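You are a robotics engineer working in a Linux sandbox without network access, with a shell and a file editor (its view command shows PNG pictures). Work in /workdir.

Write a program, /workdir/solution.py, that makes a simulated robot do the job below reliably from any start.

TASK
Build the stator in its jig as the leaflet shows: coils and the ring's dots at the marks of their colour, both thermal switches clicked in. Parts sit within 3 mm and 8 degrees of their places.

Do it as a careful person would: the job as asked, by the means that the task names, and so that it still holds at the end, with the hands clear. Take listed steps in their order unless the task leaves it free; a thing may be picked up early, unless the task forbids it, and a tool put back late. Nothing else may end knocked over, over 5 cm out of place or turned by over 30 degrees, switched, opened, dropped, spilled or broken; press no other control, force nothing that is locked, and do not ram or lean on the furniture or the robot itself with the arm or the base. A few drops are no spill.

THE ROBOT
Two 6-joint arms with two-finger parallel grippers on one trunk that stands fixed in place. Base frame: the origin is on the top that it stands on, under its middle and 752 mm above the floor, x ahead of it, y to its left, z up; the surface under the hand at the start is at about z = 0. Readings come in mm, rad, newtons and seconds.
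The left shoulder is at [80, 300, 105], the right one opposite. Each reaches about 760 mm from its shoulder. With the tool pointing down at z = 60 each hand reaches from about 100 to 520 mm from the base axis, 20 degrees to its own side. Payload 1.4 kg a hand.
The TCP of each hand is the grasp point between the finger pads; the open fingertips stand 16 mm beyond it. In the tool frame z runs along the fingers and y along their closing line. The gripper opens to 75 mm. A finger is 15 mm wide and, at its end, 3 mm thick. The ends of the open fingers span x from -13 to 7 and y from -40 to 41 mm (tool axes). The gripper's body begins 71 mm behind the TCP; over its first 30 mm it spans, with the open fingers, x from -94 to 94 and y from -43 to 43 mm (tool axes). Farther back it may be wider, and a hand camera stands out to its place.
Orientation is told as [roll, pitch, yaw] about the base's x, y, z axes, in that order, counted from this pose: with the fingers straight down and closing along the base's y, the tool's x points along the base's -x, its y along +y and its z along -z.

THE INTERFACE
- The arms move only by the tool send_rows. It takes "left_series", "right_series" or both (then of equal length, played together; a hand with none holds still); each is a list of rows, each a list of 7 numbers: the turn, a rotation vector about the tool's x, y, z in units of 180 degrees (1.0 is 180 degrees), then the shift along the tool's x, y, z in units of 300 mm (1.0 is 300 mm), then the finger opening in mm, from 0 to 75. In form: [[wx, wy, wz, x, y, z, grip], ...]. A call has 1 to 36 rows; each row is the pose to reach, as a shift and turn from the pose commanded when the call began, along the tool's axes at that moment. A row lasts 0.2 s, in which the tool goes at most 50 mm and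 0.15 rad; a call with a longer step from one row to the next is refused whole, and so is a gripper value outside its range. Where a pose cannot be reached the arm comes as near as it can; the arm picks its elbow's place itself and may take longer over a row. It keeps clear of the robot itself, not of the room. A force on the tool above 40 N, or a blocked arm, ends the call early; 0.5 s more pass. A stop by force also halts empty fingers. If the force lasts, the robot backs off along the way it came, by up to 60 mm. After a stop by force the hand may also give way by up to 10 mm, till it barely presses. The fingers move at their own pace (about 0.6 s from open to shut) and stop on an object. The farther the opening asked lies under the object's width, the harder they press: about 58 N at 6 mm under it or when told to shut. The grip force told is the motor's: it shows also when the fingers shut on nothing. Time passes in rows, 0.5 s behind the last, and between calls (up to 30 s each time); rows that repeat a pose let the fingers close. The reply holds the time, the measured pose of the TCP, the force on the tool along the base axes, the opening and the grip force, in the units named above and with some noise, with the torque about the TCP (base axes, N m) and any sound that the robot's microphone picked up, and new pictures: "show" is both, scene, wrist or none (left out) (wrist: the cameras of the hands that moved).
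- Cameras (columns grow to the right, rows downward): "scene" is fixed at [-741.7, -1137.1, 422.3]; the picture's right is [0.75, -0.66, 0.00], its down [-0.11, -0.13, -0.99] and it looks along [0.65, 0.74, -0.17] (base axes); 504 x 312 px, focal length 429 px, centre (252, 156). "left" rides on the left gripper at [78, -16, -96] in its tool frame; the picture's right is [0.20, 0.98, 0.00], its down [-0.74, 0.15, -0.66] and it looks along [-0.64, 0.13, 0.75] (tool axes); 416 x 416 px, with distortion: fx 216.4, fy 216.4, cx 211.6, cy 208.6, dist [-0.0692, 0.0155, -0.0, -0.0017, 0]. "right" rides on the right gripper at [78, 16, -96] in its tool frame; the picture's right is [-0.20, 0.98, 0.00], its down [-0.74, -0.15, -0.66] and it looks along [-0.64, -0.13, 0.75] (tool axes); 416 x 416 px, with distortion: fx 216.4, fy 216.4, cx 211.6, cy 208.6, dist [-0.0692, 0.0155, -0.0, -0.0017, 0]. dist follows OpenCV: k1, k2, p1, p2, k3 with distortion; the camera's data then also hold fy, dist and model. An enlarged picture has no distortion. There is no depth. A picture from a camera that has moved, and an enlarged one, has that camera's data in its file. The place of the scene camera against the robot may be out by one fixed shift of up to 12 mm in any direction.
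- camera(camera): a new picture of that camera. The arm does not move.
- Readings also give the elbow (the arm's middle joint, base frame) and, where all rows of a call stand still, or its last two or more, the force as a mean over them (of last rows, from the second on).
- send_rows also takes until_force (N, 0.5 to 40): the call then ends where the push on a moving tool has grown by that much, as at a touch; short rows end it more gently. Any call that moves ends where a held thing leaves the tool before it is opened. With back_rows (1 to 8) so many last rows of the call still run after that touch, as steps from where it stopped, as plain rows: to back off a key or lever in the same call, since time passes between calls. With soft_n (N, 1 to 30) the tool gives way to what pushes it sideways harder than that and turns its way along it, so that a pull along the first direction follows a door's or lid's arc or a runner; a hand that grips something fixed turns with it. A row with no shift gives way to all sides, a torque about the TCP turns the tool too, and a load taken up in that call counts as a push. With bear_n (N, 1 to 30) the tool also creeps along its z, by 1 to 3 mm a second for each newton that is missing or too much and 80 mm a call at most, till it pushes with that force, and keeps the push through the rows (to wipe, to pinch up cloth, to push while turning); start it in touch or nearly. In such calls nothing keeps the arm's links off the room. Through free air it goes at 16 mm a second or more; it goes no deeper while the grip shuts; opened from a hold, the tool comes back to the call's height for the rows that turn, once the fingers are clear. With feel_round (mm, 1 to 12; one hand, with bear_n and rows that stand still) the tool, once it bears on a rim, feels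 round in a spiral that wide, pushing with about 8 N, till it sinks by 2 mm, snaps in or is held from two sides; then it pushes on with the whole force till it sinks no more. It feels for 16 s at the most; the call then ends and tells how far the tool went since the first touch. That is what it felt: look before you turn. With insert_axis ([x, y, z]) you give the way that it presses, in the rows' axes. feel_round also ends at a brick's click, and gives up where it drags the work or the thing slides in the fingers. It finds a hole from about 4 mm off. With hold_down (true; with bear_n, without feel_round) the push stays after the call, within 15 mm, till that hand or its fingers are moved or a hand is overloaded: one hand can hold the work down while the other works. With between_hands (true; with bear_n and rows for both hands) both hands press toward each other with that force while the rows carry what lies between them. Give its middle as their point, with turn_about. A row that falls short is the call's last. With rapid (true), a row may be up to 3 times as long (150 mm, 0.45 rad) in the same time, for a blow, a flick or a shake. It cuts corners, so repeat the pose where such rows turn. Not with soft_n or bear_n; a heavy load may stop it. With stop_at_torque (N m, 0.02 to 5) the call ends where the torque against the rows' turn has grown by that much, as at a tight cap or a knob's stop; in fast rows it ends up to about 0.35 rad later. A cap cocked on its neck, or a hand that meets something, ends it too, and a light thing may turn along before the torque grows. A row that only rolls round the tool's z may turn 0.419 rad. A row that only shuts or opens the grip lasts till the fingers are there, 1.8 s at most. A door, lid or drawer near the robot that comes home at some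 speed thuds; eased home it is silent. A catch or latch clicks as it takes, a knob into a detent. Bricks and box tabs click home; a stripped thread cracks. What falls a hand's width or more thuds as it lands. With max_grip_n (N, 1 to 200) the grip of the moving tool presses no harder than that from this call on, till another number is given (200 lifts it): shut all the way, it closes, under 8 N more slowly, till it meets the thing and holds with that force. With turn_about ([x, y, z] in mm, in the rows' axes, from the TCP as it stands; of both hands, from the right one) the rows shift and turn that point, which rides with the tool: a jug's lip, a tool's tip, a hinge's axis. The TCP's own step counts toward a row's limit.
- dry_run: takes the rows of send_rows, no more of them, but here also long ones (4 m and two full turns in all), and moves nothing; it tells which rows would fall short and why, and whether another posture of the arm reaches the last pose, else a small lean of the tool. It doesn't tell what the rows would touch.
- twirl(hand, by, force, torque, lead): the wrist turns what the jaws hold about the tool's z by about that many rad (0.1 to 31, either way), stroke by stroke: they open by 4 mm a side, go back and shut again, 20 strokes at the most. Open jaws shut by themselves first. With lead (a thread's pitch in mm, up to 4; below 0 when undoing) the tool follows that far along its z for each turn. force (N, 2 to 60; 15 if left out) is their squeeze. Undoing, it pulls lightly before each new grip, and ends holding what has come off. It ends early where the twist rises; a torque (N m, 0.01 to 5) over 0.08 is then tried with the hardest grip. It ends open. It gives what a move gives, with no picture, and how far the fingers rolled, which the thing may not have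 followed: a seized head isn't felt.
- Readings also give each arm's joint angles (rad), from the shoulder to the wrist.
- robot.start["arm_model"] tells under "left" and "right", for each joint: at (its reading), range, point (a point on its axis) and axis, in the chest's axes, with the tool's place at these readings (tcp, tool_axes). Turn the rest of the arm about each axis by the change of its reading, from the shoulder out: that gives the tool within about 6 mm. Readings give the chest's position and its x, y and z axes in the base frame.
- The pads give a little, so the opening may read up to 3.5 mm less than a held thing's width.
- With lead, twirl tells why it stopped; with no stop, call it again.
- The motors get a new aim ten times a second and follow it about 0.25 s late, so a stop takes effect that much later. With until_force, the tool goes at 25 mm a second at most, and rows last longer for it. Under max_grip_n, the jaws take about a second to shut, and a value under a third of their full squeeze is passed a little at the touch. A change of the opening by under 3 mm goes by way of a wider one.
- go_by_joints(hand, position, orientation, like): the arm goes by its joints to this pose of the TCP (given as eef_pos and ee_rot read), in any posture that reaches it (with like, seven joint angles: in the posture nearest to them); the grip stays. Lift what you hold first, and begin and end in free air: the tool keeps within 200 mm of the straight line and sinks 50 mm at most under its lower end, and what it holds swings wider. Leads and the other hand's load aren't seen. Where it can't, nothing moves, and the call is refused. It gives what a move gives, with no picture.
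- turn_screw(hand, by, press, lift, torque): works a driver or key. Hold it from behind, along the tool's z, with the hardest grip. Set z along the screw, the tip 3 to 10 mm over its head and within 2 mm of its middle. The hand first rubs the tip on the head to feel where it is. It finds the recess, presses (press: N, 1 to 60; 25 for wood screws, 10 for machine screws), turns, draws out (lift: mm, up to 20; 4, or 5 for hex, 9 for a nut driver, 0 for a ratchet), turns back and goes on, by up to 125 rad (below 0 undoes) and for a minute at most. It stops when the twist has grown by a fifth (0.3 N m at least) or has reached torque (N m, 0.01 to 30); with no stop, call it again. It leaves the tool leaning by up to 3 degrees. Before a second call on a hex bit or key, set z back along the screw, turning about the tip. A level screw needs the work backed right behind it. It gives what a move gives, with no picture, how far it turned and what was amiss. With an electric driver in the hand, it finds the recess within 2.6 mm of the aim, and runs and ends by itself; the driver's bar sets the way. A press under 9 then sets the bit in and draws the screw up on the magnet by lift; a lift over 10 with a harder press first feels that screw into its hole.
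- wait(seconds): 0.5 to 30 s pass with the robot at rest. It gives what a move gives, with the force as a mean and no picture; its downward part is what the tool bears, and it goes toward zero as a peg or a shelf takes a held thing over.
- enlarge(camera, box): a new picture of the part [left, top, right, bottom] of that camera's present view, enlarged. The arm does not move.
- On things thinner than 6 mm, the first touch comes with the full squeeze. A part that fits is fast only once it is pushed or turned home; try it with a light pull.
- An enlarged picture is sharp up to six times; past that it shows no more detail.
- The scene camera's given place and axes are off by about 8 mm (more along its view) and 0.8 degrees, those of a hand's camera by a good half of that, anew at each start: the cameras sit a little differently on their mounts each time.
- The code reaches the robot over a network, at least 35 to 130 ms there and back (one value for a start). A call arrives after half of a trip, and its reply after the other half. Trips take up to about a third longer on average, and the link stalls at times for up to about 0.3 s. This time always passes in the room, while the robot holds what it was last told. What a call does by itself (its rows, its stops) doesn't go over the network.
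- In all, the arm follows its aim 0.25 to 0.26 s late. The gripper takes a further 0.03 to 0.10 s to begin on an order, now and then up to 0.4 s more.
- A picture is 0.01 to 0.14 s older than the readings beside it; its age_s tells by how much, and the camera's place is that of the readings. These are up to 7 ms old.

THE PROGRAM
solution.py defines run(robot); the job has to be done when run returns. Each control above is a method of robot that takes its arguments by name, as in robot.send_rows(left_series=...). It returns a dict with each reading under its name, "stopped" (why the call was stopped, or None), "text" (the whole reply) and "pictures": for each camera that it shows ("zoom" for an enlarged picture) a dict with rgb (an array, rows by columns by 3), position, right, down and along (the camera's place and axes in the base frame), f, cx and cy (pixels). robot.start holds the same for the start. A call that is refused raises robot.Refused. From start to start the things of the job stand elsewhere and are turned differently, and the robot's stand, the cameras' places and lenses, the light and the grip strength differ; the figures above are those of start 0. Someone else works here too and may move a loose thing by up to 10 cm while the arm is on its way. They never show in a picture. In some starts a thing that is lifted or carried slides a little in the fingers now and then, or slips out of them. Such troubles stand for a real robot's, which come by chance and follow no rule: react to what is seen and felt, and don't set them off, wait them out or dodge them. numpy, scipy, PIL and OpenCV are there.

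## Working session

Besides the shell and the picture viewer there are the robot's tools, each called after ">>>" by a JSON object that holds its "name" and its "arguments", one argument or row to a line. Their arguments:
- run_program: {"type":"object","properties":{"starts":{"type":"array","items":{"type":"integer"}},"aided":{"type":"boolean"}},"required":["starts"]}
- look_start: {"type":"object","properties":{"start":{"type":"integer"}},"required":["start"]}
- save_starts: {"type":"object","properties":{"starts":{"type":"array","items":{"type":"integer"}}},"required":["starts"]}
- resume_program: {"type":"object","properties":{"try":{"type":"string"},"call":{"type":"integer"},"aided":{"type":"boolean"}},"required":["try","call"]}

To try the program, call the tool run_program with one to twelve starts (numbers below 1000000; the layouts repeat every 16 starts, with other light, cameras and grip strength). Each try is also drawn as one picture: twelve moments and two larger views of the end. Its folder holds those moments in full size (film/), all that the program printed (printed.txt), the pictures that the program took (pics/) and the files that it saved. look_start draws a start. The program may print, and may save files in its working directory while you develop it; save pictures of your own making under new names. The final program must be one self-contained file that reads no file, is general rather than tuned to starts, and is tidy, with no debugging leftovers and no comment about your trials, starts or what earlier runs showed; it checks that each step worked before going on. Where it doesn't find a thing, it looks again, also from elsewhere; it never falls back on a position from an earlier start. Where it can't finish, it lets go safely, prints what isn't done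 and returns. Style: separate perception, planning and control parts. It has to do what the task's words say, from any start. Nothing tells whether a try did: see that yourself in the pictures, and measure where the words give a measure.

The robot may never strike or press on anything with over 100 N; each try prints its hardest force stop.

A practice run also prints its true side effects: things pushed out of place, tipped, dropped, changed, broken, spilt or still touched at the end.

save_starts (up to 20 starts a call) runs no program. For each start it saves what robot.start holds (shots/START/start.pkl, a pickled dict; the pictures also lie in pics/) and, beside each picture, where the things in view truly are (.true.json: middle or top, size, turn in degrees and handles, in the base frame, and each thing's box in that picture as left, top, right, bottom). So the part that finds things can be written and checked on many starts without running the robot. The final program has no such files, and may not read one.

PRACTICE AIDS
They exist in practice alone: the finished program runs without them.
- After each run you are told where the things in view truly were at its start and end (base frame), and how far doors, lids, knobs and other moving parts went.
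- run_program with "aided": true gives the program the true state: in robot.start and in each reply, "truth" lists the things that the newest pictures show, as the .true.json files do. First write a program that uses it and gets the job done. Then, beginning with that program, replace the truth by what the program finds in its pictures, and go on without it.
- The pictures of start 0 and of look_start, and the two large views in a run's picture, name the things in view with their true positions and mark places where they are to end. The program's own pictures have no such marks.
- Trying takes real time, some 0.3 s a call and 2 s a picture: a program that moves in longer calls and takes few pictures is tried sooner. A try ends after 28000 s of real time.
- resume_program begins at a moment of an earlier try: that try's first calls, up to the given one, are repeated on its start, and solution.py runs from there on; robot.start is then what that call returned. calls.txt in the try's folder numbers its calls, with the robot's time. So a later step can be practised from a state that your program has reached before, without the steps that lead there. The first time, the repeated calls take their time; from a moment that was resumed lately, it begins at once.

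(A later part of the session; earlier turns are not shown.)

```bash
cd /workdir && cat src/c_arm.py src/e_planning.py
```

```text
# ======================================================================================
# Arm model: nominal kinematics, and the true arm as calibrated against the jig
# ======================================================================================

SIDES = {'left': 1.0, 'right': -1.0}
JOINT_LOW = np.array([-2.583, -1.535, 0.035, -1.535, 0.035, -2.059])
JOINT_HIGH = np.array([3.019, 2.059, 3.054, 1.535, 3.106, 2.059])
JOINT_REFERENCE = np.array([0, 0, 1, 1, 1, 0]) * np.pi / 2


def shoulder(side):
    return np.array([60, 300 * SIDES[side], 105.0])


def chain(side, joints):
    """Nominal tool pose, and a point on each joint's axis and its direction."""
    sign, y = SIDES[side], 300 * SIDES[side]
    points = np.array([[60, y, 64], [80, y, 105], [80, y, 369], [325, y, 429], [325, y, 355], [325, y, 319.7]])
    axes = np.array([-sign * Z, Y, Y, Y, sign * X, sign * Z])
    motion = np.eye(4)
    for k, angle in enumerate(joints - JOINT_REFERENCE):
        step = turn(axes[k], angle, points[k])
        points[k], axes[k] = apply(motion, points[k]), motion[:3, :3] @ axes[k]
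        motion = motion @ step
    return motion @ frame(DOWN, (281, y, 188.75)), points, axes


def forward(side, joints):
    return chain(side, joints)[0]


def backward(side, tool):
    """Nominal joint angles for a tool pose, or None beyond the reach."""
    sign = SIDES[side]
    wrist = apply(tool, (-44, 0, -166.25)) - shoulder(side)
    bearing = np.arctan2(wrist[1], wrist[0])
    local = spin(Z, -bearing) @ tool[:3, :3]
    sway, pitch = np.arcsin(np.clip(local[1, 2], -1, 1)), np.arctan2(-local[0, 2], -local[2, 2])
    across = (spin(Y, pitch) @ spin(X, sway)).T @ local[:, 0]
    out, up = np.hypot(wrist[0], wrist[1]) - 20 + 74 * np.sin(pitch), wrist[2] + 74 * np.cos(pitch)
    upper, fore, span = 264.0, np.hypot(245, 60), np.hypot(out, up)
    if span > upper + fore - 1:
        return None
    bend = np.arccos(np.clip((span ** 2 - upper ** 2 - fore ** 2) / (2 * upper * fore), -1, 1))
    lift = np.arctan2(out, up) - np.arctan2(fore * np.sin(bend), upper + fore * np.cos(bend))
    elbow = bend + np.arctan2(60, 245)
    return np.array([(-sign * bearing - JOINT_LOW[0]) % (2 * np.pi) + JOINT_LOW[0], lift, elbow,
                     pitch + np.pi - lift - elbow, np.pi / 2 + sign * sway, sign * np.arctan2(-across[1], -across[0])])


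def room(joints):
    """Distance to the nearest joint limit."""
    return -1.0 if joints is None else min((joints - JOINT_LOW).min(), (JOINT_HIGH - joints).min())


def self_gap(joints, opening):
    """How far hand and forearm, taken as balls, are from where the robot stops them short of its own body."""
    def from_rod(a, b):
        share = np.clip((centres - a) @ (b - a) / np.sum((b - a) ** 2), 0, 1)
        return np.linalg.norm(centres - a - share[:, None] * (b - a), axis=1) - radii

    tool, points, _ = chain('left', joints)  # the right arm is its mirror image
    balls = np.array([[0, opening / 2, -2, 25], [0, -opening / 2, -2, 25], [-6, 49, -62, 33], [-3, -50, -63, 30],
                      [83, -19, -120, 30], [-45, 0, -74, 77], [-54, 0, -180, 48]])
    centres = np.vstack([apply(tool, balls[:, :3]), np.linspace(points[3], points[2], 6)])
    radii = np.r_[balls[:, 3], np.full(6, 54)]
    from_base = np.maximum(abs(abs(centres - (60, 0, 0)) - (0, 300, 0)) - (23, 89, 58), 0)
    return min((np.linalg.norm(from_base, axis=1) - radii).min(), from_rod(points[1], points[2])[:len(balls)].min() - 31,
               from_rod(np.zeros(3), 40 * Z).min() - 46, from_rod(42 * X, 500 * Z - 162 * X).min() - 17,
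               from_rod(shoulder('right'), shoulder('right') + (-15, 5, 265)).min() - 40)


def gravity_torques(side, joints):
    tool, points, axes = chain(side, joints)
    centres = np.array([(points[1] + points[2]) / 2, (points[2] + points[3]) / 2, points[3], apply(tool, (-40, 0, -110))])
    weights = 9.81e-3 * np.array([1.47, 0.98, 0.8, 0.9]) * (np.array([1, 2, 3, 5]) >= np.arange(6)[:, None])
    moments = weights @ centres - weights.sum(1)[:, None] * points
    return (np.cross(moments, -Z) * axes).sum(1)


class ArmModel:
    """Where the camera and the fingers truly are at given joint readings.

    Five groups of six errors: base pose, joint zeros, sag per N m, play, and camera mount.
    """
    EXPECTED = np.r_[0, 0, 0, 0, -0.9 * DEG, np.zeros(7), np.array([0, .045, .07, .33, .85, 0, -.175, -.03, -.012, -.02, -.06, -.05]) * DEG,
                     np.zeros(6)]
    SPREAD = np.r_[3, 3, 3, .015, .015, 1e-4, np.full(6, 0.04),
                   np.array([1e-3, .02, .03, .12, .2, .03, .025, .02, .01, .01, .02, .02]) * DEG, 1, 1, 1.5, .005, .005, .005]

    def __init__(self, side, nominal_mount):
        self.side, self.nominal_mount = side, nominal_mount
        self.mount = nominal_mount  # the camera in the frame of the fingers
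        self.errors = self.EXPECTED.copy()

    def _base(self):
        pivot = shift(*shoulder(self.side))
        return pivot @ from_twist(self.errors[:6]) @ inverse(pivot)

    def _loads(self, joints, lead):
        return np.array([np.ones(6), gravity_torques(self.side, joints), np.tanh(400 * lead) * np.ones(6)])

    def _bend(self, joints, lead):
        return (self.errors[6:24].reshape(3, 6) * self._loads(joints, lead)).sum(0)

    def camera(self, joints, lead=0.0):
        """lead: how far the joints' commands lie ahead of their readings."""
        flange = self._base() @ forward(self.side, joints + self._bend(joints, lead))
        return flange @ self.mount @ from_twist(self.errors[24:])

    def tool(self, joints, lead=0.0):
        return self.camera(joints, lead) @ inverse(self.mount)

    def joints(self, tool):
        """Joint readings that put the fingers at a true pose, or None beyond the reach."""
        flange = tool @ self.mount @ inverse(self.mount @ from_twist(self.errors[24:]))
        joints = backward(self.side, inverse(self._base()) @ flange)
        return None if joints is None else joints - self._bend(joints, 0.0)

    def sensitivity(self, joints, lead, point):
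        """How a point that rides with the camera shifts and turns with each error."""
        base = self._base()
        _, points, axes = chain(self.side, joints + self._bend(joints, lead))
        points, axes = apply(base, points), axes @ base[:3, :3].T
        by_joint = np.c_[np.cross(axes, point - points), axes].T
        return np.hstack([lever(base @ shift(*shoulder(self.side)), point),
                          *(by_joint * load for load in self._loads(joints, lead)),
                          lever(self.camera(joints, lead), point)])


def calibrate(models, sightings, jig):
    """Fits both arms' errors and the jig's place to sightings of the jig; returns its pose.

    A sighting is (side, joints, lead, jig pose in the camera's frame, information of that pose).
    """
    size = len(ArmModel.EXPECTED)
    columns = {side: slice(3 + k * size, 3 + (k + 1) * size) for k, side in enumerate(models)}
    prior = certainty(1e3, 1e3, 10, *np.tile(ArmModel.SPREAD, len(models)))
    for _ in range(4):
        normal = prior.copy()
        pull = prior @ np.r_[0, 0, 0, np.concatenate([model.EXPECTED - model.errors for model in models.values()])]
        for side, joints, lead, in_camera, information in sightings:
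            seen = models[side].camera(joints, lead) @ in_camera
            misfit = to_twist(inverse(jig) @ seen)
            slope = np.zeros((6, len(pull)))
            slope[[0, 1, 5], [0, 1, 2]] = -1
            slope[:, columns[side]] = lever(jig, jig[:3, 3]).T @ models[side].sensitivity(joints, lead, seen[:3, 3])
            weight = np.linalg.inv(np.linalg.inv(information) + np.diag(np.square([.25, .25, .2, .0012, .0012, .001])))
            weight /= np.sqrt(1 + misfit @ weight @ misfit / 20)
            normal += slope.T @ weight @ slope
            pull -= slope.T @ weight @ misfit
        step = np.linalg.solve(normal, pull)
        jig = jig @ shift(step[0], step[1]) @ turn(Z, step[2])
        for side, model in models.items():
            model.errors += step[columns[side]]
    return jig


# ======================================================================================
# Planning
# ======================================================================================

WANTED = {'yoke': 1, 'red': 2, 'yellow': 2, 'blue': 2, 'wedge': 6, 'ring': 1, 'switch': 2}  # in the leaflet's order
JOINT_MARGIN = 0.035
LEAST_ELBOW = 0.55  # leaves some millimetres of reach for corrections
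PARKING_RADIUS = 185
WORK_RADIUS = 610  # round the jig; nothing is looked for farther out
REGRIP_COST = 2.0
PAD = np.array([1.0, 0.0, FINGERTIP - 6])  # the point between the pads that a grip is built round
BACKING_OUT = shift(z=-55)  # the tool's way from under a part that topples


class Grip:
    """A pose of the tool in a part's frame, the part's width there, and how little it is liked."""

    def __init__(self, tool, width, cost, is_sideways):
        self.tool, self.width, self.cost, self.is_sideways = tool, width, cost, is_sideways
        self.key = width, *np.round(apply(tool, PAD) / 8), *np.round(2 * tool[:3, 1:3].ravel())  # the same for like grips


def top_grips(point, directions, width, cost=0.0):
    """Grips on a standing part; a direction (degrees) runs across the line along which the fingers close."""
    return [Grip(shift(*point) @ turn(Z, direction * DEG) @ turn(Y, -pitch * DEG) @ frame(DOWN) @ shift(*-PAD), width, cost, False)
            for direction in directions for pitch in (0, 10, -10, 20, -20, 30, -30, 40, -40, 50, 60)]


def side_grips(point, direction, width, depth, pitches, cost=0.5):
    """Grips on a lying part, with the fingertips reaching so deep past its axis; pitches count from that axis."""
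    grips = []
    for half, sign, pitch in itertools.product((0, 180), (1, -1), np.array(pitches) * DEG):
        back = 6 * np.sin(pitch) + 5.7 * abs(np.cos(pitch)) - depth
        pose = shift(*point) @ turn(Z, (direction + half) * DEG) @ shift(-sign * back) @ turn(Y, -sign * pitch)
        grips.append(Grip(pose @ frame(DOWN) @ shift(*-PAD), width, cost, True))
    return grips


def flank_grips(point, across, closing, width, depth, step=7, cost=0.5):
    """Like side_grips at many pitches, for fingers that come from either end of one axis and close along another."""
    pose = frame(np.c_[across, closing, np.cross(across, closing)], point)
    return [Grip(pose @ grip.tool, width, cost, True) for grip in side_grips((0, 0, 0), 0, width, depth, range(48, 133, step))]


def box_grips(body):
    """Grips from all sides, and at all places along it, on a part that is shaped like a box."""
    halves, grips = np.ptp(body.corners, axis=0) / 2, []
    for order in map(list, itertools.permutations(range(3))):
        (deep, wide, long), (across, closing, along) = halves[order], np.eye(3)[order]
        for step in np.linspace(5 - long, long - 5, int(long / 5.5)) if long > 11 else [0]:
            grips += flank_grips(body.centre + step * along, across, closing, 2 * wide, min(deep - 0.7, 10 - deep))
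    return grips


COLLAR_GRIPS = [Grip(turn(X, np.pi) @ turn(Z, direction * DEG) @ shift(-1, 0, 2.7) @ turn(Y, 46 * DEG) @ frame(DOWN) @ shift(*-PAD), 37, 0, True)
                for direction in range(0, 360, 15)]  # on the ring as it lies upside down
OVERTURN = -60 * DEG  # the pitch of the hand at which the ring, held so, stands on its rim and leans over


class Sort:
    """How one sort of part is handled.

    symmetry: in how many turns about its axis it looks the same.
    weight, push: in N; push is what seats it.
    rim: how far above its seat it meets the rim of its hole.
    toe, slack, lean: the point that goes in first, how far aside it is set down, and the tilt (degrees) that lowers it.
    snug: the force (N) with which it is then drawn into the corner at its toe.
    rests: for each side that it can rest on, that side's direction and the cost of setting it down so.
    last_resorts: grips that only serve to get it out of an awkward place.
    """

    def __init__(self, body, symmetry, weight, push, rim, grips, rests=(((0, 0, -1), 0),), last_resorts=(),
                 toe=(0, 0, 0), slack=(0, 0), lean=(0, 0), snug=0):
        self.body, self.symmetry, self.weight, self.push, self.rim, self.snug = body, symmetry, weight, push, rim, snug
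        self.toe, self.slack, self.lean = np.array(toe, float), np.array(slack, float), np.array(lean) * DEG
        self.all_grips, self.last_resorts, self.rests = grips, list(last_resorts), []
        for down, cost in rests:
            pose = frame(tipped(down, -Z)) @ shift(*-body.centre)
            self.rests.append((shift(z=-lowest([(body, pose)])) @ pose, cost))

    def grips(self):
        return [grip for grip in self.all_grips if gap(hand_bulk(grip.tool, grip.width + 1.5), [(self.body, np.eye(4))], 1) > -1]

    def resting_poses(self, index, step):
        """Poses on the bench at the origin, on one of its sides, in turns that lie a step (degrees) apart."""
        period = 360 if index else 360 / self.symmetry
        return [turn(Z, angle * DEG) @ self.rests[index][0] for angle in np.arange(0, period, step)]

    def entry(self, side):
        """The toe on one side (1 or -1), and the pose from the seat in which the part is set on the rim."""
        toe = self.toe * (1, side, 1)
        return toe, shift(*self.slack * (1, side), self.rim) @ turn(X, -side * self.lean[1], toe) @ turn(Y, self.lean[0], toe)


RIGHTING, LEVEL = (45, 50, 55, 60, 65, 70), (80, 90, 105, 120)  # pitches that can stand a part up, and others
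COIL_FLANKS = [((14.3, 0, 23), X, Y, 12.4, 2.3), ((14.3, 0, 23), X, Z, 27.7, 2.3),  # the dovetail
               ((10.4, 0, 23), X, Y, 36.4, 6), ((5, 11, 23), Y, Z, 46, 3.5), ((5, -11, 23), Y, Z, 46, 3.5)]  # the winding
SORTS = {
    'yoke': Sort(YOKE, 6, weight=6.5, push=4, rim=11, toe=(40, 0, 0), slack=(-4, 0), lean=(2.5, 0), snug=6,
                 grips=[grip for k in range(6) for side in (1, -1)
                        for grip in top_grips(turned(np.array([45.5, 8 * side, 20]), 60 * k), [60 * k - 90 * side], 11)]),
    'coil': Sort(COILS['red'], 1, weight=1.0, push=5, rim=28, toe=(17.4, 6.2, 9.4), slack=(-1.7, -0.8), lean=(0, 2),
                 grips=top_grips((0, 0, 56), (0, 180), 12) + top_grips((0, 0, 56), (90, 270), 18, 1)
                 + side_grips((0, 0, 55.5), 0, 12, 6, RIGHTING + LEVEL) + side_grips((0, 0, 55.5), 90, 18, 2, RIGHTING + LEVEL)
                 + side_grips((4.2, 0, 25), 90, 26.4, 2, (60, 70) + LEVEL)
                 + [grip for flank in COIL_FLANKS for grip in flank_grips(*flank, step=14, cost=4)],
                 rests=(((0, 0, -1), 0), ((-1, 0, 0), 0), ((-.48, .877, 0), 0), ((-.48, -.877, 0), 0), ((1, 0, 0), 1))),
    'wedge': Sort(WEDGE, 2, weight=0.1, push=5, rim=58,
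                  grips=[grip for x in (-8.5, 8.5) for grip in top_grips((x, 0, 55.5), (0, 180), 4.6)]
                  + side_grips((0, 0, 50), 90, 24.2, 6, (58, 62) + RIGHTING)
< truncated lines 270-454 >
...nts
                break


def calibration_poses(model, bench, count):
    """Joints with the jig in view that tell the most about the arm's errors, in a short round."""
    random, centre, options = np.random.default_rng(0), bench.jig[:3, 3], []
    for _ in range(1500):
        tool = looking_at(model, centre, random.uniform(200, 380), bearing_to(model.side, centre) + random.uniform(-1.5, 1.5),
                          random.uniform(-0.2, 0.6), random.uniform(-1.6, 1.6))
        joints = model.joints(shift(*random.uniform(-20, 20, 2)) @ tool)
        if len(options) < 120 and room(joints) > 0.08 and is_roomy(model, bench, joints, 35):
            eye = unit(model.camera(joints)[:3, 3] - centre)
            if eye[2] > 0.6:
                slope = model.sensitivity(joints, 0.0, centre) * model.SPREAD
                options.append((joints, slope / np.array([.3, .3, .3, .0015, .0015, .0015])[:, None]))
    information, chosen = np.eye(len(model.SPREAD)), []
    while options and len(chosen) < count:
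        gains = [np.linalg.slogdet(information + slope.T @ slope)[1] for _, slope in options]
        joints, slope = options.pop(int(np.argmax(gains)))
        information += slope.T @ slope
        chosen.append(joints)
    return chosen[:1] + sorted(chosen[1:], key=lambda joints: joints[5])


def route(model, bench, start, goal, opening, load=None):
    """Joint waypoints from start to goal that pass over the low things and round the tall ones, or None."""
    def bulk(joints):
        tool = model.tool(joints)
        return hand_bulk(tool, opening) + ([(load.part.body, tool @ load.pose)] if load else [])

    def raised(joints, extra=0.0):
        steps = [joints]
        for _ in range(12):
            missing = ceiling + extra - lowest(bulk(steps[-1]))
            if missing < 1:
                break
            tool = shift(z=min(missing + 1, 25)) @ model.tool(steps[-1])
            inward = unit((shoulder(model.side) - tool[:3, 3]) * (1, 1, 0))
            pivot, least = load.pose[:3, 3] if load else PAD, min(8, self_gap(steps[-1], opening))
            options = (reach(model, shift(*pull * inward) @ tool, 20 * DEG, pivot) for pull in (0, 4, -4, 10, -10, 20, -20))
            steps.append(next((joints for joints in options if joints is not None and self_gap(joints, opening) >= least), steps[-1]))
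        return steps

    @functools.cache
    def is_free(first, second):
        a, b = nodes[first], nodes[second]
        for joints in np.linspace(a, b, int(abs(b - a).max() / 0.06) + 3)[1:-1]:
            scene = bulk(joints)
            spare = 12 * min(1, abs(joints - a).max() / 0.3, abs(joints - b).max() / 0.3)  # the ends may lie nearer
            if lowest(scene) < floor or self_gap(joints, opening) < spare + nearest or gap(scene, tall, 13) < spare:
                return False
        return True

    ceiling, tall = bench.ceiling(load and load.part), bench.tall_things(model.side)
    up, down = raised(start), raised(goal)[::-1]
    nodes = [up[-1], down[0]]
    floor = min(ceiling - 6, *(lowest(bulk(joints)) - 3 for joints in nodes))
    nearest = min(0, *(self_gap(joints, opening) - 2 for joints in nodes))
    if is_free(0, 1):
        return up[1:] + down
    bearings = -SIDES[model.side] * np.linspace(start[0], goal[0], 3)
    bearings = [*bearings, bearings.min() - 0.4, bearings.max() + 0.4]
    rolls = {round(SIDES[model.side] * joints[5], 2) for joints in (start, goal, 0 * goal)}
    detours = [overlook(model, *station) for station in itertools.product(bearings, (150, 200, 290, 380), rolls)]
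    detours = [joints for joints in detours if joints is not None and bench.is_in_bounds(hand_bulk(model.tool(joints), opening))]
    nodes += [raised(joints, 25)[-1] for joints in nodes + detours if self_gap(joints, opening) > nearest]
    lengths = np.array([[0.3 + np.linalg.norm(a - b) for a in nodes] for b in nodes])
    while True:
        distances, previous = dijkstra(lengths, indices=1, return_predecessors=True)
        if np.isinf(distances[0]):
            return None
        path = [0]
        while path[-1] != 1:
            path.append(previous[path[-1]])
        blocked = next((edge for edge in itertools.pairwise(path) if not is_free(*sorted(edge))), None)
        if blocked is None:
            return up[1:] + [nodes[index] for index in path[1:-1]] + down
        lengths[blocked] = lengths[blocked[::-1]] = np.inf


# ---- Choosing grips and carries ----

def posture_cost(model, tool, opening, lean=10 * DEG):
    """Cost of bringing the tool to a pose, by its tilt, its view, and how near the arm comes to its limits.

    lean: how far the tool may lean on its way there.
    """
    tilt = np.arccos(np.clip(-tool[2, 2], -1, 1)) / DEG
    if tilt > 72 or apart(tool[:3, 3], shoulder(model.side)) > 760 or lowest(hand_bulk(tool, opening)) < 0:
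        return np.inf
    cost = tilt / 40 + (tilt / 42) ** 2 + 2 * max(0, (tool @ model.mount)[2, 2] + 0.45)
    for pose, allowed in ((tool, 0), (drawn_back(tool, 30), lean)):
        joints = reach(model, pose, allowed, PAD)
        if joints is None or joints[2] < LEAST_ELBOW or (spare := self_gap(joints, opening)) < 2:
            return np.inf
        cost += 0.05 / room(joints) + (7 / spare) ** 2
    return cost


def clearance_cost(bench, side, others, tool, opening):
    """Cost of the open hand's nearness to other things; only the fingertips may come right down to the bench."""
    hand = hand_bulk(tool, opening)
    least = min(gap(hand, others, 6), gap(hand, bench.tall_things(side), 12) - 6, lowest(hand[2:]) - 1)
    if abs(tool[2, 1]) > 0.15:
        least = gap(hand_bulk(drawn_back(tool, 25), opening), others, least)
    return np.inf if least < 0.5 else 3 / least - 0.5


def widest_opening(bench, part, tool, width):
    """How far the fingers can open round a part without coming near another thing."""
    others = bench.low_things(part)
    hands = ((spare, hand_scene(tool, width + spare)) for spare in (20, 16, 12, 9, 7))
    return width + next((spare for spare, hand in hands if gap(hand, others, 2) >= 2 and lowest(hand) > -1), 5)


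class Stand:
    """A pose that a part is taken from or brought to, with the cost of each way (arm and grip) of holding it there."""

    def __init__(self, models, bench, part, pose, others, toll=0.0, is_seat=False):
        self.bench, self.part, self.pose, self.others, self.is_seat = bench, part, pose, others, is_seat
        self.spare = 4 if is_seat else 10
        self.ways = list(itertools.product(models, part.sort.grips))
        self.costs = np.array([posture_cost(models[side], pose @ grip.tool, grip.width + self.spare, 0 if is_seat else 10 * DEG)
                               + (grip.cost + toll) / 2 + 5 * (is_seat and grip.is_sideways) for side, grip in self.ways])
        self.lifts = {}  # for the ways whose clearance has been reckoned: how far above this pose the part is let go

    def reckon_clearance(self, way):
        side, grip = self.ways[way]
        lifts = [lift for lift in (0, 10, 20, 30) if lift == 0 or self.is_seat and grip.is_sideways and lift < self.part.sort.rim - 15]
        cost, self.lifts[way] = min((lift / 10 + clearance_cost(self.bench, side, self.others, shift(z=lift) @ self.pose @ grip.tool,
                                                                grip.width + self.spare), lift) for lift in lifts)
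        self.costs[way] += cost


class Move:
    """One carry, to a seat or to a place on the bench; its cost covers all carries up to the seat."""

    def __init__(self, cost, start, way, goal):
        self.cost, self.part, self.start, self.goal = cost, start.part, start.pose, goal.pose
        self.side, self.grip = start.ways[way]
        self.is_final, self.lift = goal.is_seat, goal.lifts[way]


def cheapest_move(starts, seats, stops=()):
    """The first carry of the cheapest chain from one of some starts, by way of stops on the bench, to a seat; or None."""
    goals = [*seats, *stops]
    while True:
        table = np.array([goal.costs for goal in goals])
        onward = np.r_[np.zeros(len(seats)), np.full(len(stops), np.inf)]
        for _ in range(3 if stops else 0):
            onward[len(seats):] = (table + (table + onward[:, None]).min(0)).min(1)[len(seats):] + REGRIP_COST
        by_way = (table + onward[:, None]).min(0)
        stand = min(starts, key=lambda start: (start.costs + by_way).min())
        cost, carries = (stand.costs + by_way).min(), []
        if np.isinf(cost):
            return None
        while not stand.is_seat:
            way = (stand.costs + by_way).argmin()
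            carries.append((stand, way, goals[(table[:, way] + onward).argmin()]))
            stand = carries[-1][2]
        unsure = [(stand, way) for start, way, goal in carries for stand in (start, goal) if way not in stand.lifts]
        if not unsure:
            return Move(cost, *carries[0])
        unsure[0][0].reckon_clearance(unsure[0][1])


def free_places(bench, part):
    """Places on the bench where a part can be set down, well apart, those near the jig first."""
    clearing = Body([(prism(circle(part.body.radius + 22, 12), 0, 60), 'bench', 0)])
    others = bench.low_things() + bench.tall_things('left') + bench.tall_things('right')
    grid = itertools.product(np.arange(140, 560, 20), np.arange(-440, 441, 20))
    chosen = []
    for place in sorted(grid, key=lambda place: apart(place, bench.jig[:3, 3])):
        if all(apart(place, other) > 90 for other in chosen) and gap([(clearing, shift(*place))], others, 1) >= 1:
            chosen.append(place)
            yield shift(*place)


def next_move(models, bench, kind):
    """The next carry for a kind of part: into a seat if that can be done well, else by way of the bench."""
    parts = [part for part in bench.loose(kind) if bench.is_over_jig(part.centre)] or bench.loose(kind)
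    starts = [Stand(models, bench, part, pose, bench.low_things(part)) for part in parts for pose in part.twins]
    for start in starts:
        start.costs += [start.part.tolls.get((side, grip.key), 0) for side, grip in start.ways]
    seats = [Stand(models, bench, parts[0], pose, bench.low_things(*parts), is_seat=True) for pose in bench.seats(kind)]
    if len(starts) == len(seats) == 2:  # the first of a pair should leave the second a seat that it can take
        plans = [[cheapest_move([start], [seat]) for start, seat in zip(starts, order)] for order in (seats, seats[::-1])]
        moves = min(plans, key=lambda plan: sum(move.cost if move else 20 for move in plan))
        move = min(filter(None, moves), key=lambda move: move.cost, default=None)
    else:
        move = cheapest_move(starts, seats)
    if move and move.cost < 7:
        return move
    sort, stops, places = parts[0].sort, [], list(itertools.islice(free_places(bench, parts[0]), 10))
    rounds = [(place, [0]) for place in places] + [(place, range(1, len(sort.rests))) for place in places]
    for count, (place, sides) in enumerate(rounds):
        stops += [Stand(models, bench, parts[0], place @ pose, bench.low_things(), sort.rests[index][1])
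                  for index in sides if sort.rests[index][1] < np.inf for pose in sort.resting_poses(index, 45)]
        move = cheapest_move(starts, seats, stops)
        if move and move.cost < 7 + count:
            break
    return move


def rescue(models, bench, part):
    """For a part that no usual grip gets at: an arm, a grip and a skew of the hand that do; or None."""
    others, pose, options = bench.low_things(part), part.twins[0], []
    for side, grip, angle in itertools.product(models, part.sort.grips + part.sort.last_resorts, (0, 11, -11, 22, -22)):
        skewed = inverse(pose @ grip.tool) @ turn(Z, angle * DEG, apply(pose @ grip.tool, PAD)) @ pose @ grip.tool
        cost = posture_cost(models[side], pose @ grip.tool @ skewed, grip.width + 10) + abs(angle) / 10 + part.tolls.get((side, grip.key), 0)
        options += [(cost, side, grip, skewed)] * bool(cost < np.inf)
    best, least = None, np.inf
    for cost, side, grip, skewed in sorted(options, key=lambda option: option[0]):
        if cost < least and (cost := cost + clearance_cost(bench, side, others, pose @ grip.tool @ skewed, grip.width + 10)) < least:
            best, least = (side, grip, skewed), cost
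    return best


def eased(goal, load):
    """A pose on the bench, tipped a little if the hand would else meet the bench before the part does."""
    hinge, options = (goal @ inverse(load.pose))[:3, 1], []
    for angle in sorted(np.arange(-12, 12.1, 1.5) * DEG, key=abs):
        pose = turn(hinge, angle, apply(goal, load.part.body.centre)) @ goal
        pose = shift(z=-lowest([(load.part.body, pose)])) @ pose
        options.append((min(4, lowest(hand_bulk(pose @ inverse(load.pose), load.grip.width + 10)[2:])), pose))
    return max(options, key=lambda option: option[0])[1]


def parking_pose(model, bench, load):
    """Where and how a part in the fingers can be set on the bench, or None; at a pinch, in a pose from which it topples."""
    def toppling(tool):
        tool = shift(*-apply(tool @ load.pose, part.body.centre)) @ tool
        pose = eased(tool @ load.pose, load)
        return shift(z=max(0, -lowest(hand_scene(pose @ inverse(load.pose), 0)))) @ pose

    part, opening = load.part, load.grip.width + 10
    poses = [(toll + 3 * bool(index), rest, [np.eye(4)]) for index, (rest, toll) in enumerate(part.sort.rests)]
    poses.append((15, toppling(turn(Y, OVERTURN * (load.grip in COLLAR_GRIPS)) @ frame(DOWN)), [np.eye(4), BACKING_OUT]))
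    for place in itertools.islice(free_places(bench, part), 20):
        options = []
        for (toll, pose, steps), angle in itertools.product(poses, range(0, 360, 30)):
            goal = place @ turn(Z, angle * DEG) @ pose
            tools = [goal @ inverse(load.pose) @ step for step in steps]
            options.append((toll + max(posture_cost(model, tool, opening) for tool in tools), goal, tools))
        for cost, goal, tools in sorted(options, key=lambda option: option[0]):
            if cost < np.inf and all(clearance_cost(bench, model.side, bench.low_things(part), tool, opening) < 2 for tool in tools):
                return goal
    return None


def free_fall(bench, tool, load):
    """How far a hand with a load can sink before either meets something."""
    for depth in itertools.count(0, 2):
        scene = hand_bulk(shift(z=-depth) @ tool, load.grip.width) + [(load.part.body, shift(z=-depth) @ tool @ load.pose)]
        if gap(scene, bench.low_things(load.part), lowest(scene)) < 2:
            return depth


def pressing_way(models, bench, part):
    """The arm and the grip in whose pose a seated part is best pressed down."""
    stand = Stand(models, bench, part, part.pose, bench.low_things(part), is_seat=True)
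    while (way := stand.costs.argmin()) not in stand.lifts:
        stand.reckon_clearance(way)
    return stand.ways[way]
```

```bash
cd /workdir && sed -n 108,300p src/e_planning.py
```

```text
                 rests=(((0, 0, -1), 0), ((-1, 0, 0), 0), ((-.48, .877, 0), 0), ((-.48, -.877, 0), 0), ((1, 0, 0), 1))),
    'wedge': Sort(WEDGE, 2, weight=0.1, push=5, rim=58,
                  grips=[grip for x in (-8.5, 8.5) for grip in top_grips((x, 0, 55.5), (0, 180), 4.6)]
                  + side_grips((0, 0, 50), 90, 24.2, 6, (58, 62) + RIGHTING)
                  + side_grips((0, 0, 54), 90, 24.2, 1.7, RIGHTING + LEVEL, 2) + side_grips((0, 0, 29), 90, 24.2, 1.7, (70, 90, 110), 2)
                  + side_grips((0, 0, 52), 0, 4.6, 0, RIGHTING + LEVEL),
                  rests=(((0, 0, -1), 8), ((0, 1, 0), 0), ((1, 0, 0), 2)), last_resorts=box_grips(WEDGE)),
    'ring': Sort(ring_body(COLOURS * 2), 2, weight=0.6, push=5, rim=6,
                 grips=[grip for y in (-28, 28) for directions, width in (((0, 180), 14.8), ((90, 270), 22.8))
                        for grip in top_grips((0, y, 24.3), directions, width)],
                 rests=(((0, 0, -1), 0), ((0, 0, 1), np.inf)), last_resorts=COLLAR_GRIPS),
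    'switch': Sort(SWITCH, 2, weight=0.1, push=20, rim=7.3, toe=(7.9, 3.95, 0), slack=(-2, -1.8), lean=(5, 7),
                   grips=top_grips((0, 0, 21), (0, 180), 7.9) + top_grips((0, 0, 21), (90, 270), 15.8, 3)
                   + [grip for direction, width, depth in ((90, 15.8, 3.2), (0, 7.9, 4))
                      for z, pitches in ((19, RIGHTING + LEVEL), (4.5, (125, 130, 135)))
                      for grip in side_grips((0, 0, z), direction, width, depth, pitches)],
                   rests=(((0, 0, -1), 0), ((0, 1, 0), 0), ((1, 0, 0), 0), ((0, 0, 1), np.inf)), last_resorts=box_grips(SWITCH))}


def sort_of(kind):
    return SORTS['coil' if kind in COLOURS else kind]


class Part:
    """A loose thing, or one that is seated in the jig."""

    def __init__(self, kind, body, pose):
        self.kind, self.sort, self.body, self.pose = kind, sort_of(kind), body, pose
        self.seated = self.confirmed = self.clicked = False
        self.tolls = {}  # added costs of the ways of holding it that have failed
        self.information = None  # how well the views of the present approach fix its pose

    @property
    def centre(self):
        return apply(self.pose, self.body.centre)

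    @property
    def rests_level(self):
        return max(self.pose[2, :3] @ rest[2, :3] for rest, _ in self.sort.rests) > np.cos(2 * DEG)

    @property
    def twins(self):
        """Its pose, never below the bench; for the yoke also the like pose that brings another of its sides to the toe."""
        pose = shift(z=max(0, -lowest([(self.body, self.pose)]))) @ self.pose
        return [pose] + [pose @ turn(Z, 60 * DEG)] * (self.kind == 'yoke')


class Load:
    """A part in the fingers; slip is how it has moved from the planned grip, as a motion about the pads."""

    def __init__(self, part, grip, slip):
        self.part, self.grip, self.slip = part, grip, slip
        self.parkings = 0  # how often it has been tried to set it down

    @property
    def pose(self):
        return shift(*PAD) @ self.slip @ shift(*-PAD) @ inverse(self.grip.tool)


class Bench:
    """What is known to stand on the bench."""

    def __init__(self):
        self.jig = self.marks = self.rack = self.leaflet = None
        self.parts = []
        self.losses = []  # (kind, point) of the parts that have gone astray
        self.clutter = []  # (body, pose) of things that are no parts

    def fixed(self):
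        jig = None if self.jig is None else (jig_body(self.marks), self.jig)
        return [entry for entry in (jig, self.rack) if entry] + self.clutter

    def low_things(self, *without):
        return self.fixed() + [(part.body, part.pose) for part in self.parts if part not in without]

    def parking(self, side):
        """The bearing at which an idle arm waits: ahead, and turned away from the jig."""
        toward = -90 * DEG if self.jig is None else SIDES[side] * bearing_to(side, self.jig[:3, 3])
        return SIDES[side] * np.clip(toward + 65 * DEG, 12 * DEG, 45 * DEG)

    def tall_things(self, side):
        """What an arm has to pass round: the mast, the other arm and the leaflet."""
        other = 'left' if side == 'right' else 'right'
        parked = shift(*shoulder(other)[:2]) @ turn(Z, self.parking(other))
        return [(MAST, np.eye(4)), (PARKED_ARM, parked)] + [self.leaflet] * bool(self.leaflet)

    def ceiling(self, *without):
        """The height above which hand and load pass over all but the tall things."""
        return max([66.0] + [highest([entry]) for entry in self.low_things(*without)]) + 12

    def is_over_jig(self, point):
        return apart(point, self.jig[:3, 3]) < 110

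    def is_in_bounds(self, hand):
        """Whether a hand stays over the work area, and high up at its border, where other things stand."""
        if self.jig is None:
            return True
        out = np.hypot(*apply(inverse(self.jig), np.vstack([apply(pose, body.corners) for body, pose in hand]))[:, :2].T).max()
        return out < WORK_RADIUS + (40 if lowest(hand) > 112 else -120)

    def strike_off(self, part):
        """Forgets a part that is no longer where it was believed to be."""
        self.parts.remove(part)
        self.losses.append((part.kind, part.centre))

    def missing(self):
        return {kind for kind, count in WANTED.items() if sum(part.kind == kind for part in self.parts) < count}

    def loose(self, kind):
        return [part for part in self.parts if part.kind == kind and not part.seated]

    def seated(self, kind):
        return [part for part in self.parts if part.kind == kind and part.seated]

    def guide(self, kind):
        """The seated part that gives a kind of part its place."""
        return None if kind == 'yoke' else next(iter(self.seated('ring' if kind == 'switch' else 'yoke')), None)

    def seats(self, kind):
        """The free places of a kind of part, with the turns in which it fits."""
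        if kind == 'yoke':
            return [self.jig @ shift(z=9) @ turn(Z, 120 * k * DEG) for k in range(3)]  # the toe between two blocks
        if self.guide(kind) is None:
            return []
        guide, halves = self.guide(kind).pose, (np.eye(4), turn(Z, np.pi))
        foot = guide @ shift(z=-9) @ turn(Z, -round(heading(inverse(self.jig) @ guide) / (60 * DEG)) * 60 * DEG)
        slots = [foot @ turn(Z, 60 * k * DEG) for k in range(6)]
        if kind in COLOURS:
            seats = [slot @ shift(28) for slot, colour in zip(slots, self.marks) if colour == kind]
        elif kind == 'wedge':
            seats = [slot @ turn(Z, 30 * DEG) @ shift(31.5) @ half for slot in slots for half in halves]
        elif kind == 'ring':
            seats = [foot @ shift(z=52) @ half for half in halves]
        else:
            seats = [guide @ end @ shift(0, 28, 16) @ half for end in halves for half in halves]
        return [seat for seat in seats if all(apart(seat[:3, 3], part.pose[:3, 3]) > 10 for part in self.seated(kind))]


# ---- Postures and routes ----

def reach(model, tool, lean=0.0, about=np.zeros(3), margin=JOINT_MARGIN):
    """Joints for a tool pose, leaning outward about a point of the tool if need be; None if there are none."""
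    across = np.cross(unit((tool[:3, 3] - shoulder(model.side)) * (1, 1, 0)), Z)
    for angle in np.arange(0, lean + 1e-6, 2 * DEG):
        joints = model.joints(turn(across, angle, apply(tool, about)) @ tool)
        if room(joints) > margin:
            return joints
    return None


def drawn_back(tool, distance):
    """The tool moved as nearly upward as it can go with a part between its open fingers."""
    return shift(*distance * unit(Z - tool[2, 1] * tool[:3, 1])) @ tool


def bearing_to(side, point):
    return np.arctan2(*(point - shoulder(side))[1::-1])


def looking_at(model, point, distance, bearing, slope, roll=0.0, rise=0.36):
    """The tool pose whose camera sees a point in the clear upper part of its picture."""
    rotation = spin(Z, bearing) @ spin(Y, -slope) @ spin(Z, roll) @ DOWN
    camera = frame(rotation) @ model.mount
    return frame(rotation, point - apply(camera, distance * unit(np.array([0, -rise, 1]))))


def is_roomy(model, bench, joints, margin=8.0):
    """Whether the open hand stands above the low things and clear of the tall ones and of the robot."""
    if room(joints) < JOINT_MARGIN or self_gap(joints, 75) < 12:
        return False
    hand = hand_bulk(model.tool(joints), 75)
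    return (lowest(hand) > bench.ceiling() + margin - 12 and bench.is_in_bounds(hand)
            and gap(hand, bench.tall_things(model.side), margin + 10) >= margin + 10)


def overlook(model, bearing, radius, roll=0.0):
    """Joints from which the camera looks over the bench."""
    position = shoulder(model.side) * (1, 1, 0) + spin(Z, bearing) @ (radius, 0, 150)
    return reach(model, frame(spin(Z, bearing + roll) @ DOWN, position), 30 * DEG)


def viewpoints(model, bench, point, distance, offsets=(0, 0.8, -0.8, 1.6, -1.6)):
    """Joints from which the camera sees a point from above, each from another side."""
    for offset in offsets:
        for rise, slope, share in itertools.product((0.36, 0.7, 0.1), (0, 0.2, 0.4, 0.6, 0.8), (1, 0.8, 1.25)):
            tool = looking_at(model, point, share * distance, bearing_to(model.side, point) + offset, slope, rise=rise)
            joints = model.joints(tool)
            if is_roomy(model, bench, joints):
                yield joints
                break


def calibration_poses(model, bench, count):
```

```bash
cd /workdir && cat src/f_control.py
```

```text
# ======================================================================================
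# Control
# ======================================================================================

FRICTION = np.array([0.3, 0.5, 0.45, 0.4, 0.4, 0.35]) * DEG  # how far a moving joint trails its command
STIFFNESS = np.array([80, 80, 80, 10, 10, 10])  # N m per rad
SHAKE = np.array([0.4, 0.65, -0.65, 0.45, 0.5, -0.48]) * DEG


class Failure(Exception):
    """A step did not work."""


class Arm:
    """One arm, led by joint angles. Rows count from the last command, so that command is kept track of."""

    def __init__(self, robot, side):
        self.robot, self.side, self.reply = robot, side, robot.start
        self.opening, self.balance = 75.0, np.ones(3)
        self.load = self.pressed = None  # what it holds, and the part that it last gripped or pressed on
        self.trim, self.arrivals = np.array([0, 0, -0.2, 0, 0, 0]) * DEG, 3  # what the joints fall short by, on average
        self.lens = robot.start['pictures'][side]
        self.model = ArmModel(side, inverse(self._tool_reading()) @ camera_reading(self.lens))
        self.command = self.joints
        self.anchor()

    def _tool_reading(self):
        rotation = Rotation.from_euler('xyz', self.reply[self.side + '_ee_rot']).as_matrix()
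        return frame(rotation @ DOWN, self.reply[self.side + '_eef_pos'])

    def _joints_at(self, tool):
        joints = backward(self.side, tool)
        return np.delete(self.reply[self.side + '_joint angles'], 2) if joints is None else joints

    @property
    def joints(self):
        return self._joints_at(self._tool_reading())

    @property
    def tool(self):
        return self.model.tool(self.joints, self.command - self.holding(self.joints))

    @property
    def width(self):
        return self.reply[self.side + '_width']

    @property
    def is_empty(self):
        return self.width < 1.5

    def pushing(self, joints, point, force):
        """How far the commands must lead the joints for a force (N, base axes) at a point of the tool."""
        tool, points, axes = chain(self.side, joints)
        return np.cross(axes, apply(tool, point) - points) @ force / 1000 / STIFFNESS

    def holding(self, joints, share=1.0):
        """The command that holds the arm, and a share of its load's weight, at some joint angles."""
        if not self.load:
            return joints + self.trim
        part = self.load.part
        return joints + self.trim + self.pushing(joints, apply(self.load.pose, part.body.centre), share * part.sort.weight * Z)

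    def anchor(self):
        """Commands the pose that the arm stands in, so that the command is known again."""
        self.command = np.clip(self.holding(self.joints), JOINT_LOW + 0.01, JOINT_HIGH - 0.01)
        tool = forward(self.side, self.command)
        with contextlib.suppress(self.robot.Refused):
            self.reply = self.robot.go_by_joints(
                hand=self.side, position=tool[:3, 3].tolist(), like=np.insert(self.command, 2, 0).tolist(),
                orientation=Rotation.from_matrix(tool[:3, :3] @ DOWN).as_euler('xyz').tolist())

    def play(self, commands, opening=None):
        """Sends one row for each joint command; steps that are too long for a row are split."""
        self.opening = self.opening if opening is None else float(np.clip(opening, 0, 75))
        path, last = [], self.command
        for goal in np.clip(commands, JOINT_LOW + 0.004, JOINT_HIGH - 0.004):
            for count in itertools.count(1):
                steps = np.linspace(last, goal, count + 1)
                tools = [forward(self.side, joints) for joints in steps]
                if all(np.linalg.norm(a[:3, 3] - b[:3, 3]) < 42 and angle_between(a, b) < 0.135 for a, b in zip(tools, tools[1:])):
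                    break
            path += zip(steps[1:], tools[1:])
            last = goal
        for first in range(0, len(path), 36):
            origin = inverse(forward(self.side, self.command))
            twists = [to_twist(origin @ tool) for _, tool in path[first:first + 36]]
            rows = [[*(twist[3:] / np.pi).tolist(), *(twist[:3] / 300).tolist(), self.opening] for twist in twists]
            try:
                self.reply = self.robot.send_rows(**{self.side + '_series': rows})
            except self.robot.Refused as refusal:
                raise Failure(refusal) from None
            self.command = path[first + len(rows) - 1][0]
            if self.pressed and 'snap' in str(self.reply.get('heard')):
                self.pressed.clicked = True
            trouble = self.reply['stopped'] or ('out of reach' in self.reply['text'] and 'the arm fell short')
            if trouble:
                self.anchor()
                raise Failure(trouble)
            if self.load and self.is_empty:
                raise Failure('it has left the fingers')

    def shaken(self, joints, strength=2.0, count=10):
        """Commands that swing round a goal and die away: friction then holds the joints close to it."""
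        sizes = np.linspace(strength, 0.45, count) * (-1) ** np.arange(count)
        return [self.holding(joints) + SHAKE * size for size in np.repeat(sizes, 2)] + [self.holding(joints)]

    def go(self, waypoints, opening=None, shake=0.0):
        """Passes through joint waypoints and ends near the last one, the nearer the more it shakes there."""
        steps = np.diff([self.joints] + list(waypoints), axis=0)
        commands = [self.holding(joints) + FRICTION * np.tanh(step / (0.2 * DEG)) for joints, step in zip(waypoints, steps)]
        self.play(commands + (self.shaken(waypoints[-1], shake) if shake else commands[-1:]), opening)
        if shake and not (self.load and self.load.part.sort.weight > 2):
            self.arrivals += 1
            self.trim += np.clip(waypoints[-1] - self.joints, -0.5 * DEG, 0.5 * DEG) / min(self.arrivals, 10)
        if shake >= 1.5: ARRIVALS.append((self.side, waypoints[-1], self.joints, shake, bool(self.load)))  #dbg

    def joints_for(self, tool, about=PAD):
        """Joints for a tool pose; near the wrist's limit the tool leans about one of its points."""
        joints = reach(self.model, tool, 20 * DEG, about, 0.015)
        joints = self.model.joints(tool) if joints is None else joints
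        if room(joints) < -0.06:
            raise Failure('out of reach')
        return joints

    def slide(self, start, goal, pace, about=PAD):
        """Moves the tool along a line, by so many mm a swing, with a dither that takes the friction out."""
        count = int(np.ceil(np.linalg.norm(goal[:3, 3] - start[:3, 3]) / pace / 2)) * 2 + 2
        twist, commands = to_twist(inverse(start) @ goal), []
        for k in range(1, count + 1):
            joints = self.joints_for(start @ from_twist(twist * k / count), about)
            commands += [self.holding(joints) + SHAKE * 1.1 * (-1) ** (k + 1)] * 2
        self.play(commands + self.shaken(joints, 1.2, 6))

    def bear(self, joints, point, forces, dither=0.0):
        """Stays sprung to some joint angles and adds a force at a point of the tool, one for each row."""
        self.play([self.holding(joints) + self.pushing(joints, point, force) + SHAKE * dither * (-1) ** (k // 2) * (k < len(forces) - 1)
                   for k, force in enumerate(forces)])

    def draw_back(self, distance):
        """Takes the open fingers off a part, with care over the first stretch."""
        start = self.tool
        self.slide(start, drawn_back(start, 12), 4)
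        self.go([self.joints_for(drawn_back(start, step)) for step in np.linspace(18, distance, 3)])

    def set_fingers(self, opening):
        self.play([self.command] * 5, opening)

    def look(self, point=None, size=None):
        """A picture of the whole view, or an enlarged one of a patch of that size (mm) round a point."""
        if point is None:
            return self._picture(self.robot.camera(camera=self.side)['pictures'][self.side])
        lens = Picture(self.lens, self.tool @ self.model.mount, 1)
        half = np.clip(size / 2 * lens.scale(point), 35, lens.size.min() / 2)
        middle = np.clip(lens.project(point), half, lens.size - half)
        box_ = [int(edge) for edge in np.r_[middle - half, middle + half]]
        return self._picture(self.robot.enlarge(camera=self.side, box=box_)['pictures']['zoom'])

    def _picture(self, data):
        picture = Picture(data, np.eye(4), self.balance)
        picture.data, picture.opening = data, self.width
        picture.joints = self._joints_at(camera_reading(data) @ inverse(self.model.nominal_mount))
        picture.lead = self.command - self.holding(picture.joints)
        return self.pose_picture(picture)

    def pose_picture(self, picture):
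        """Gives one of this arm's pictures the poses of the camera and the hand, by the present model."""
        picture.pose = self.model.camera(picture.joints, picture.lead)
        picture.eye, picture.tool = picture.pose[:3, 3], picture.pose @ inverse(self.model.mount)
        picture.hand = hand_scene(picture.tool, picture.opening)
        return picture
```

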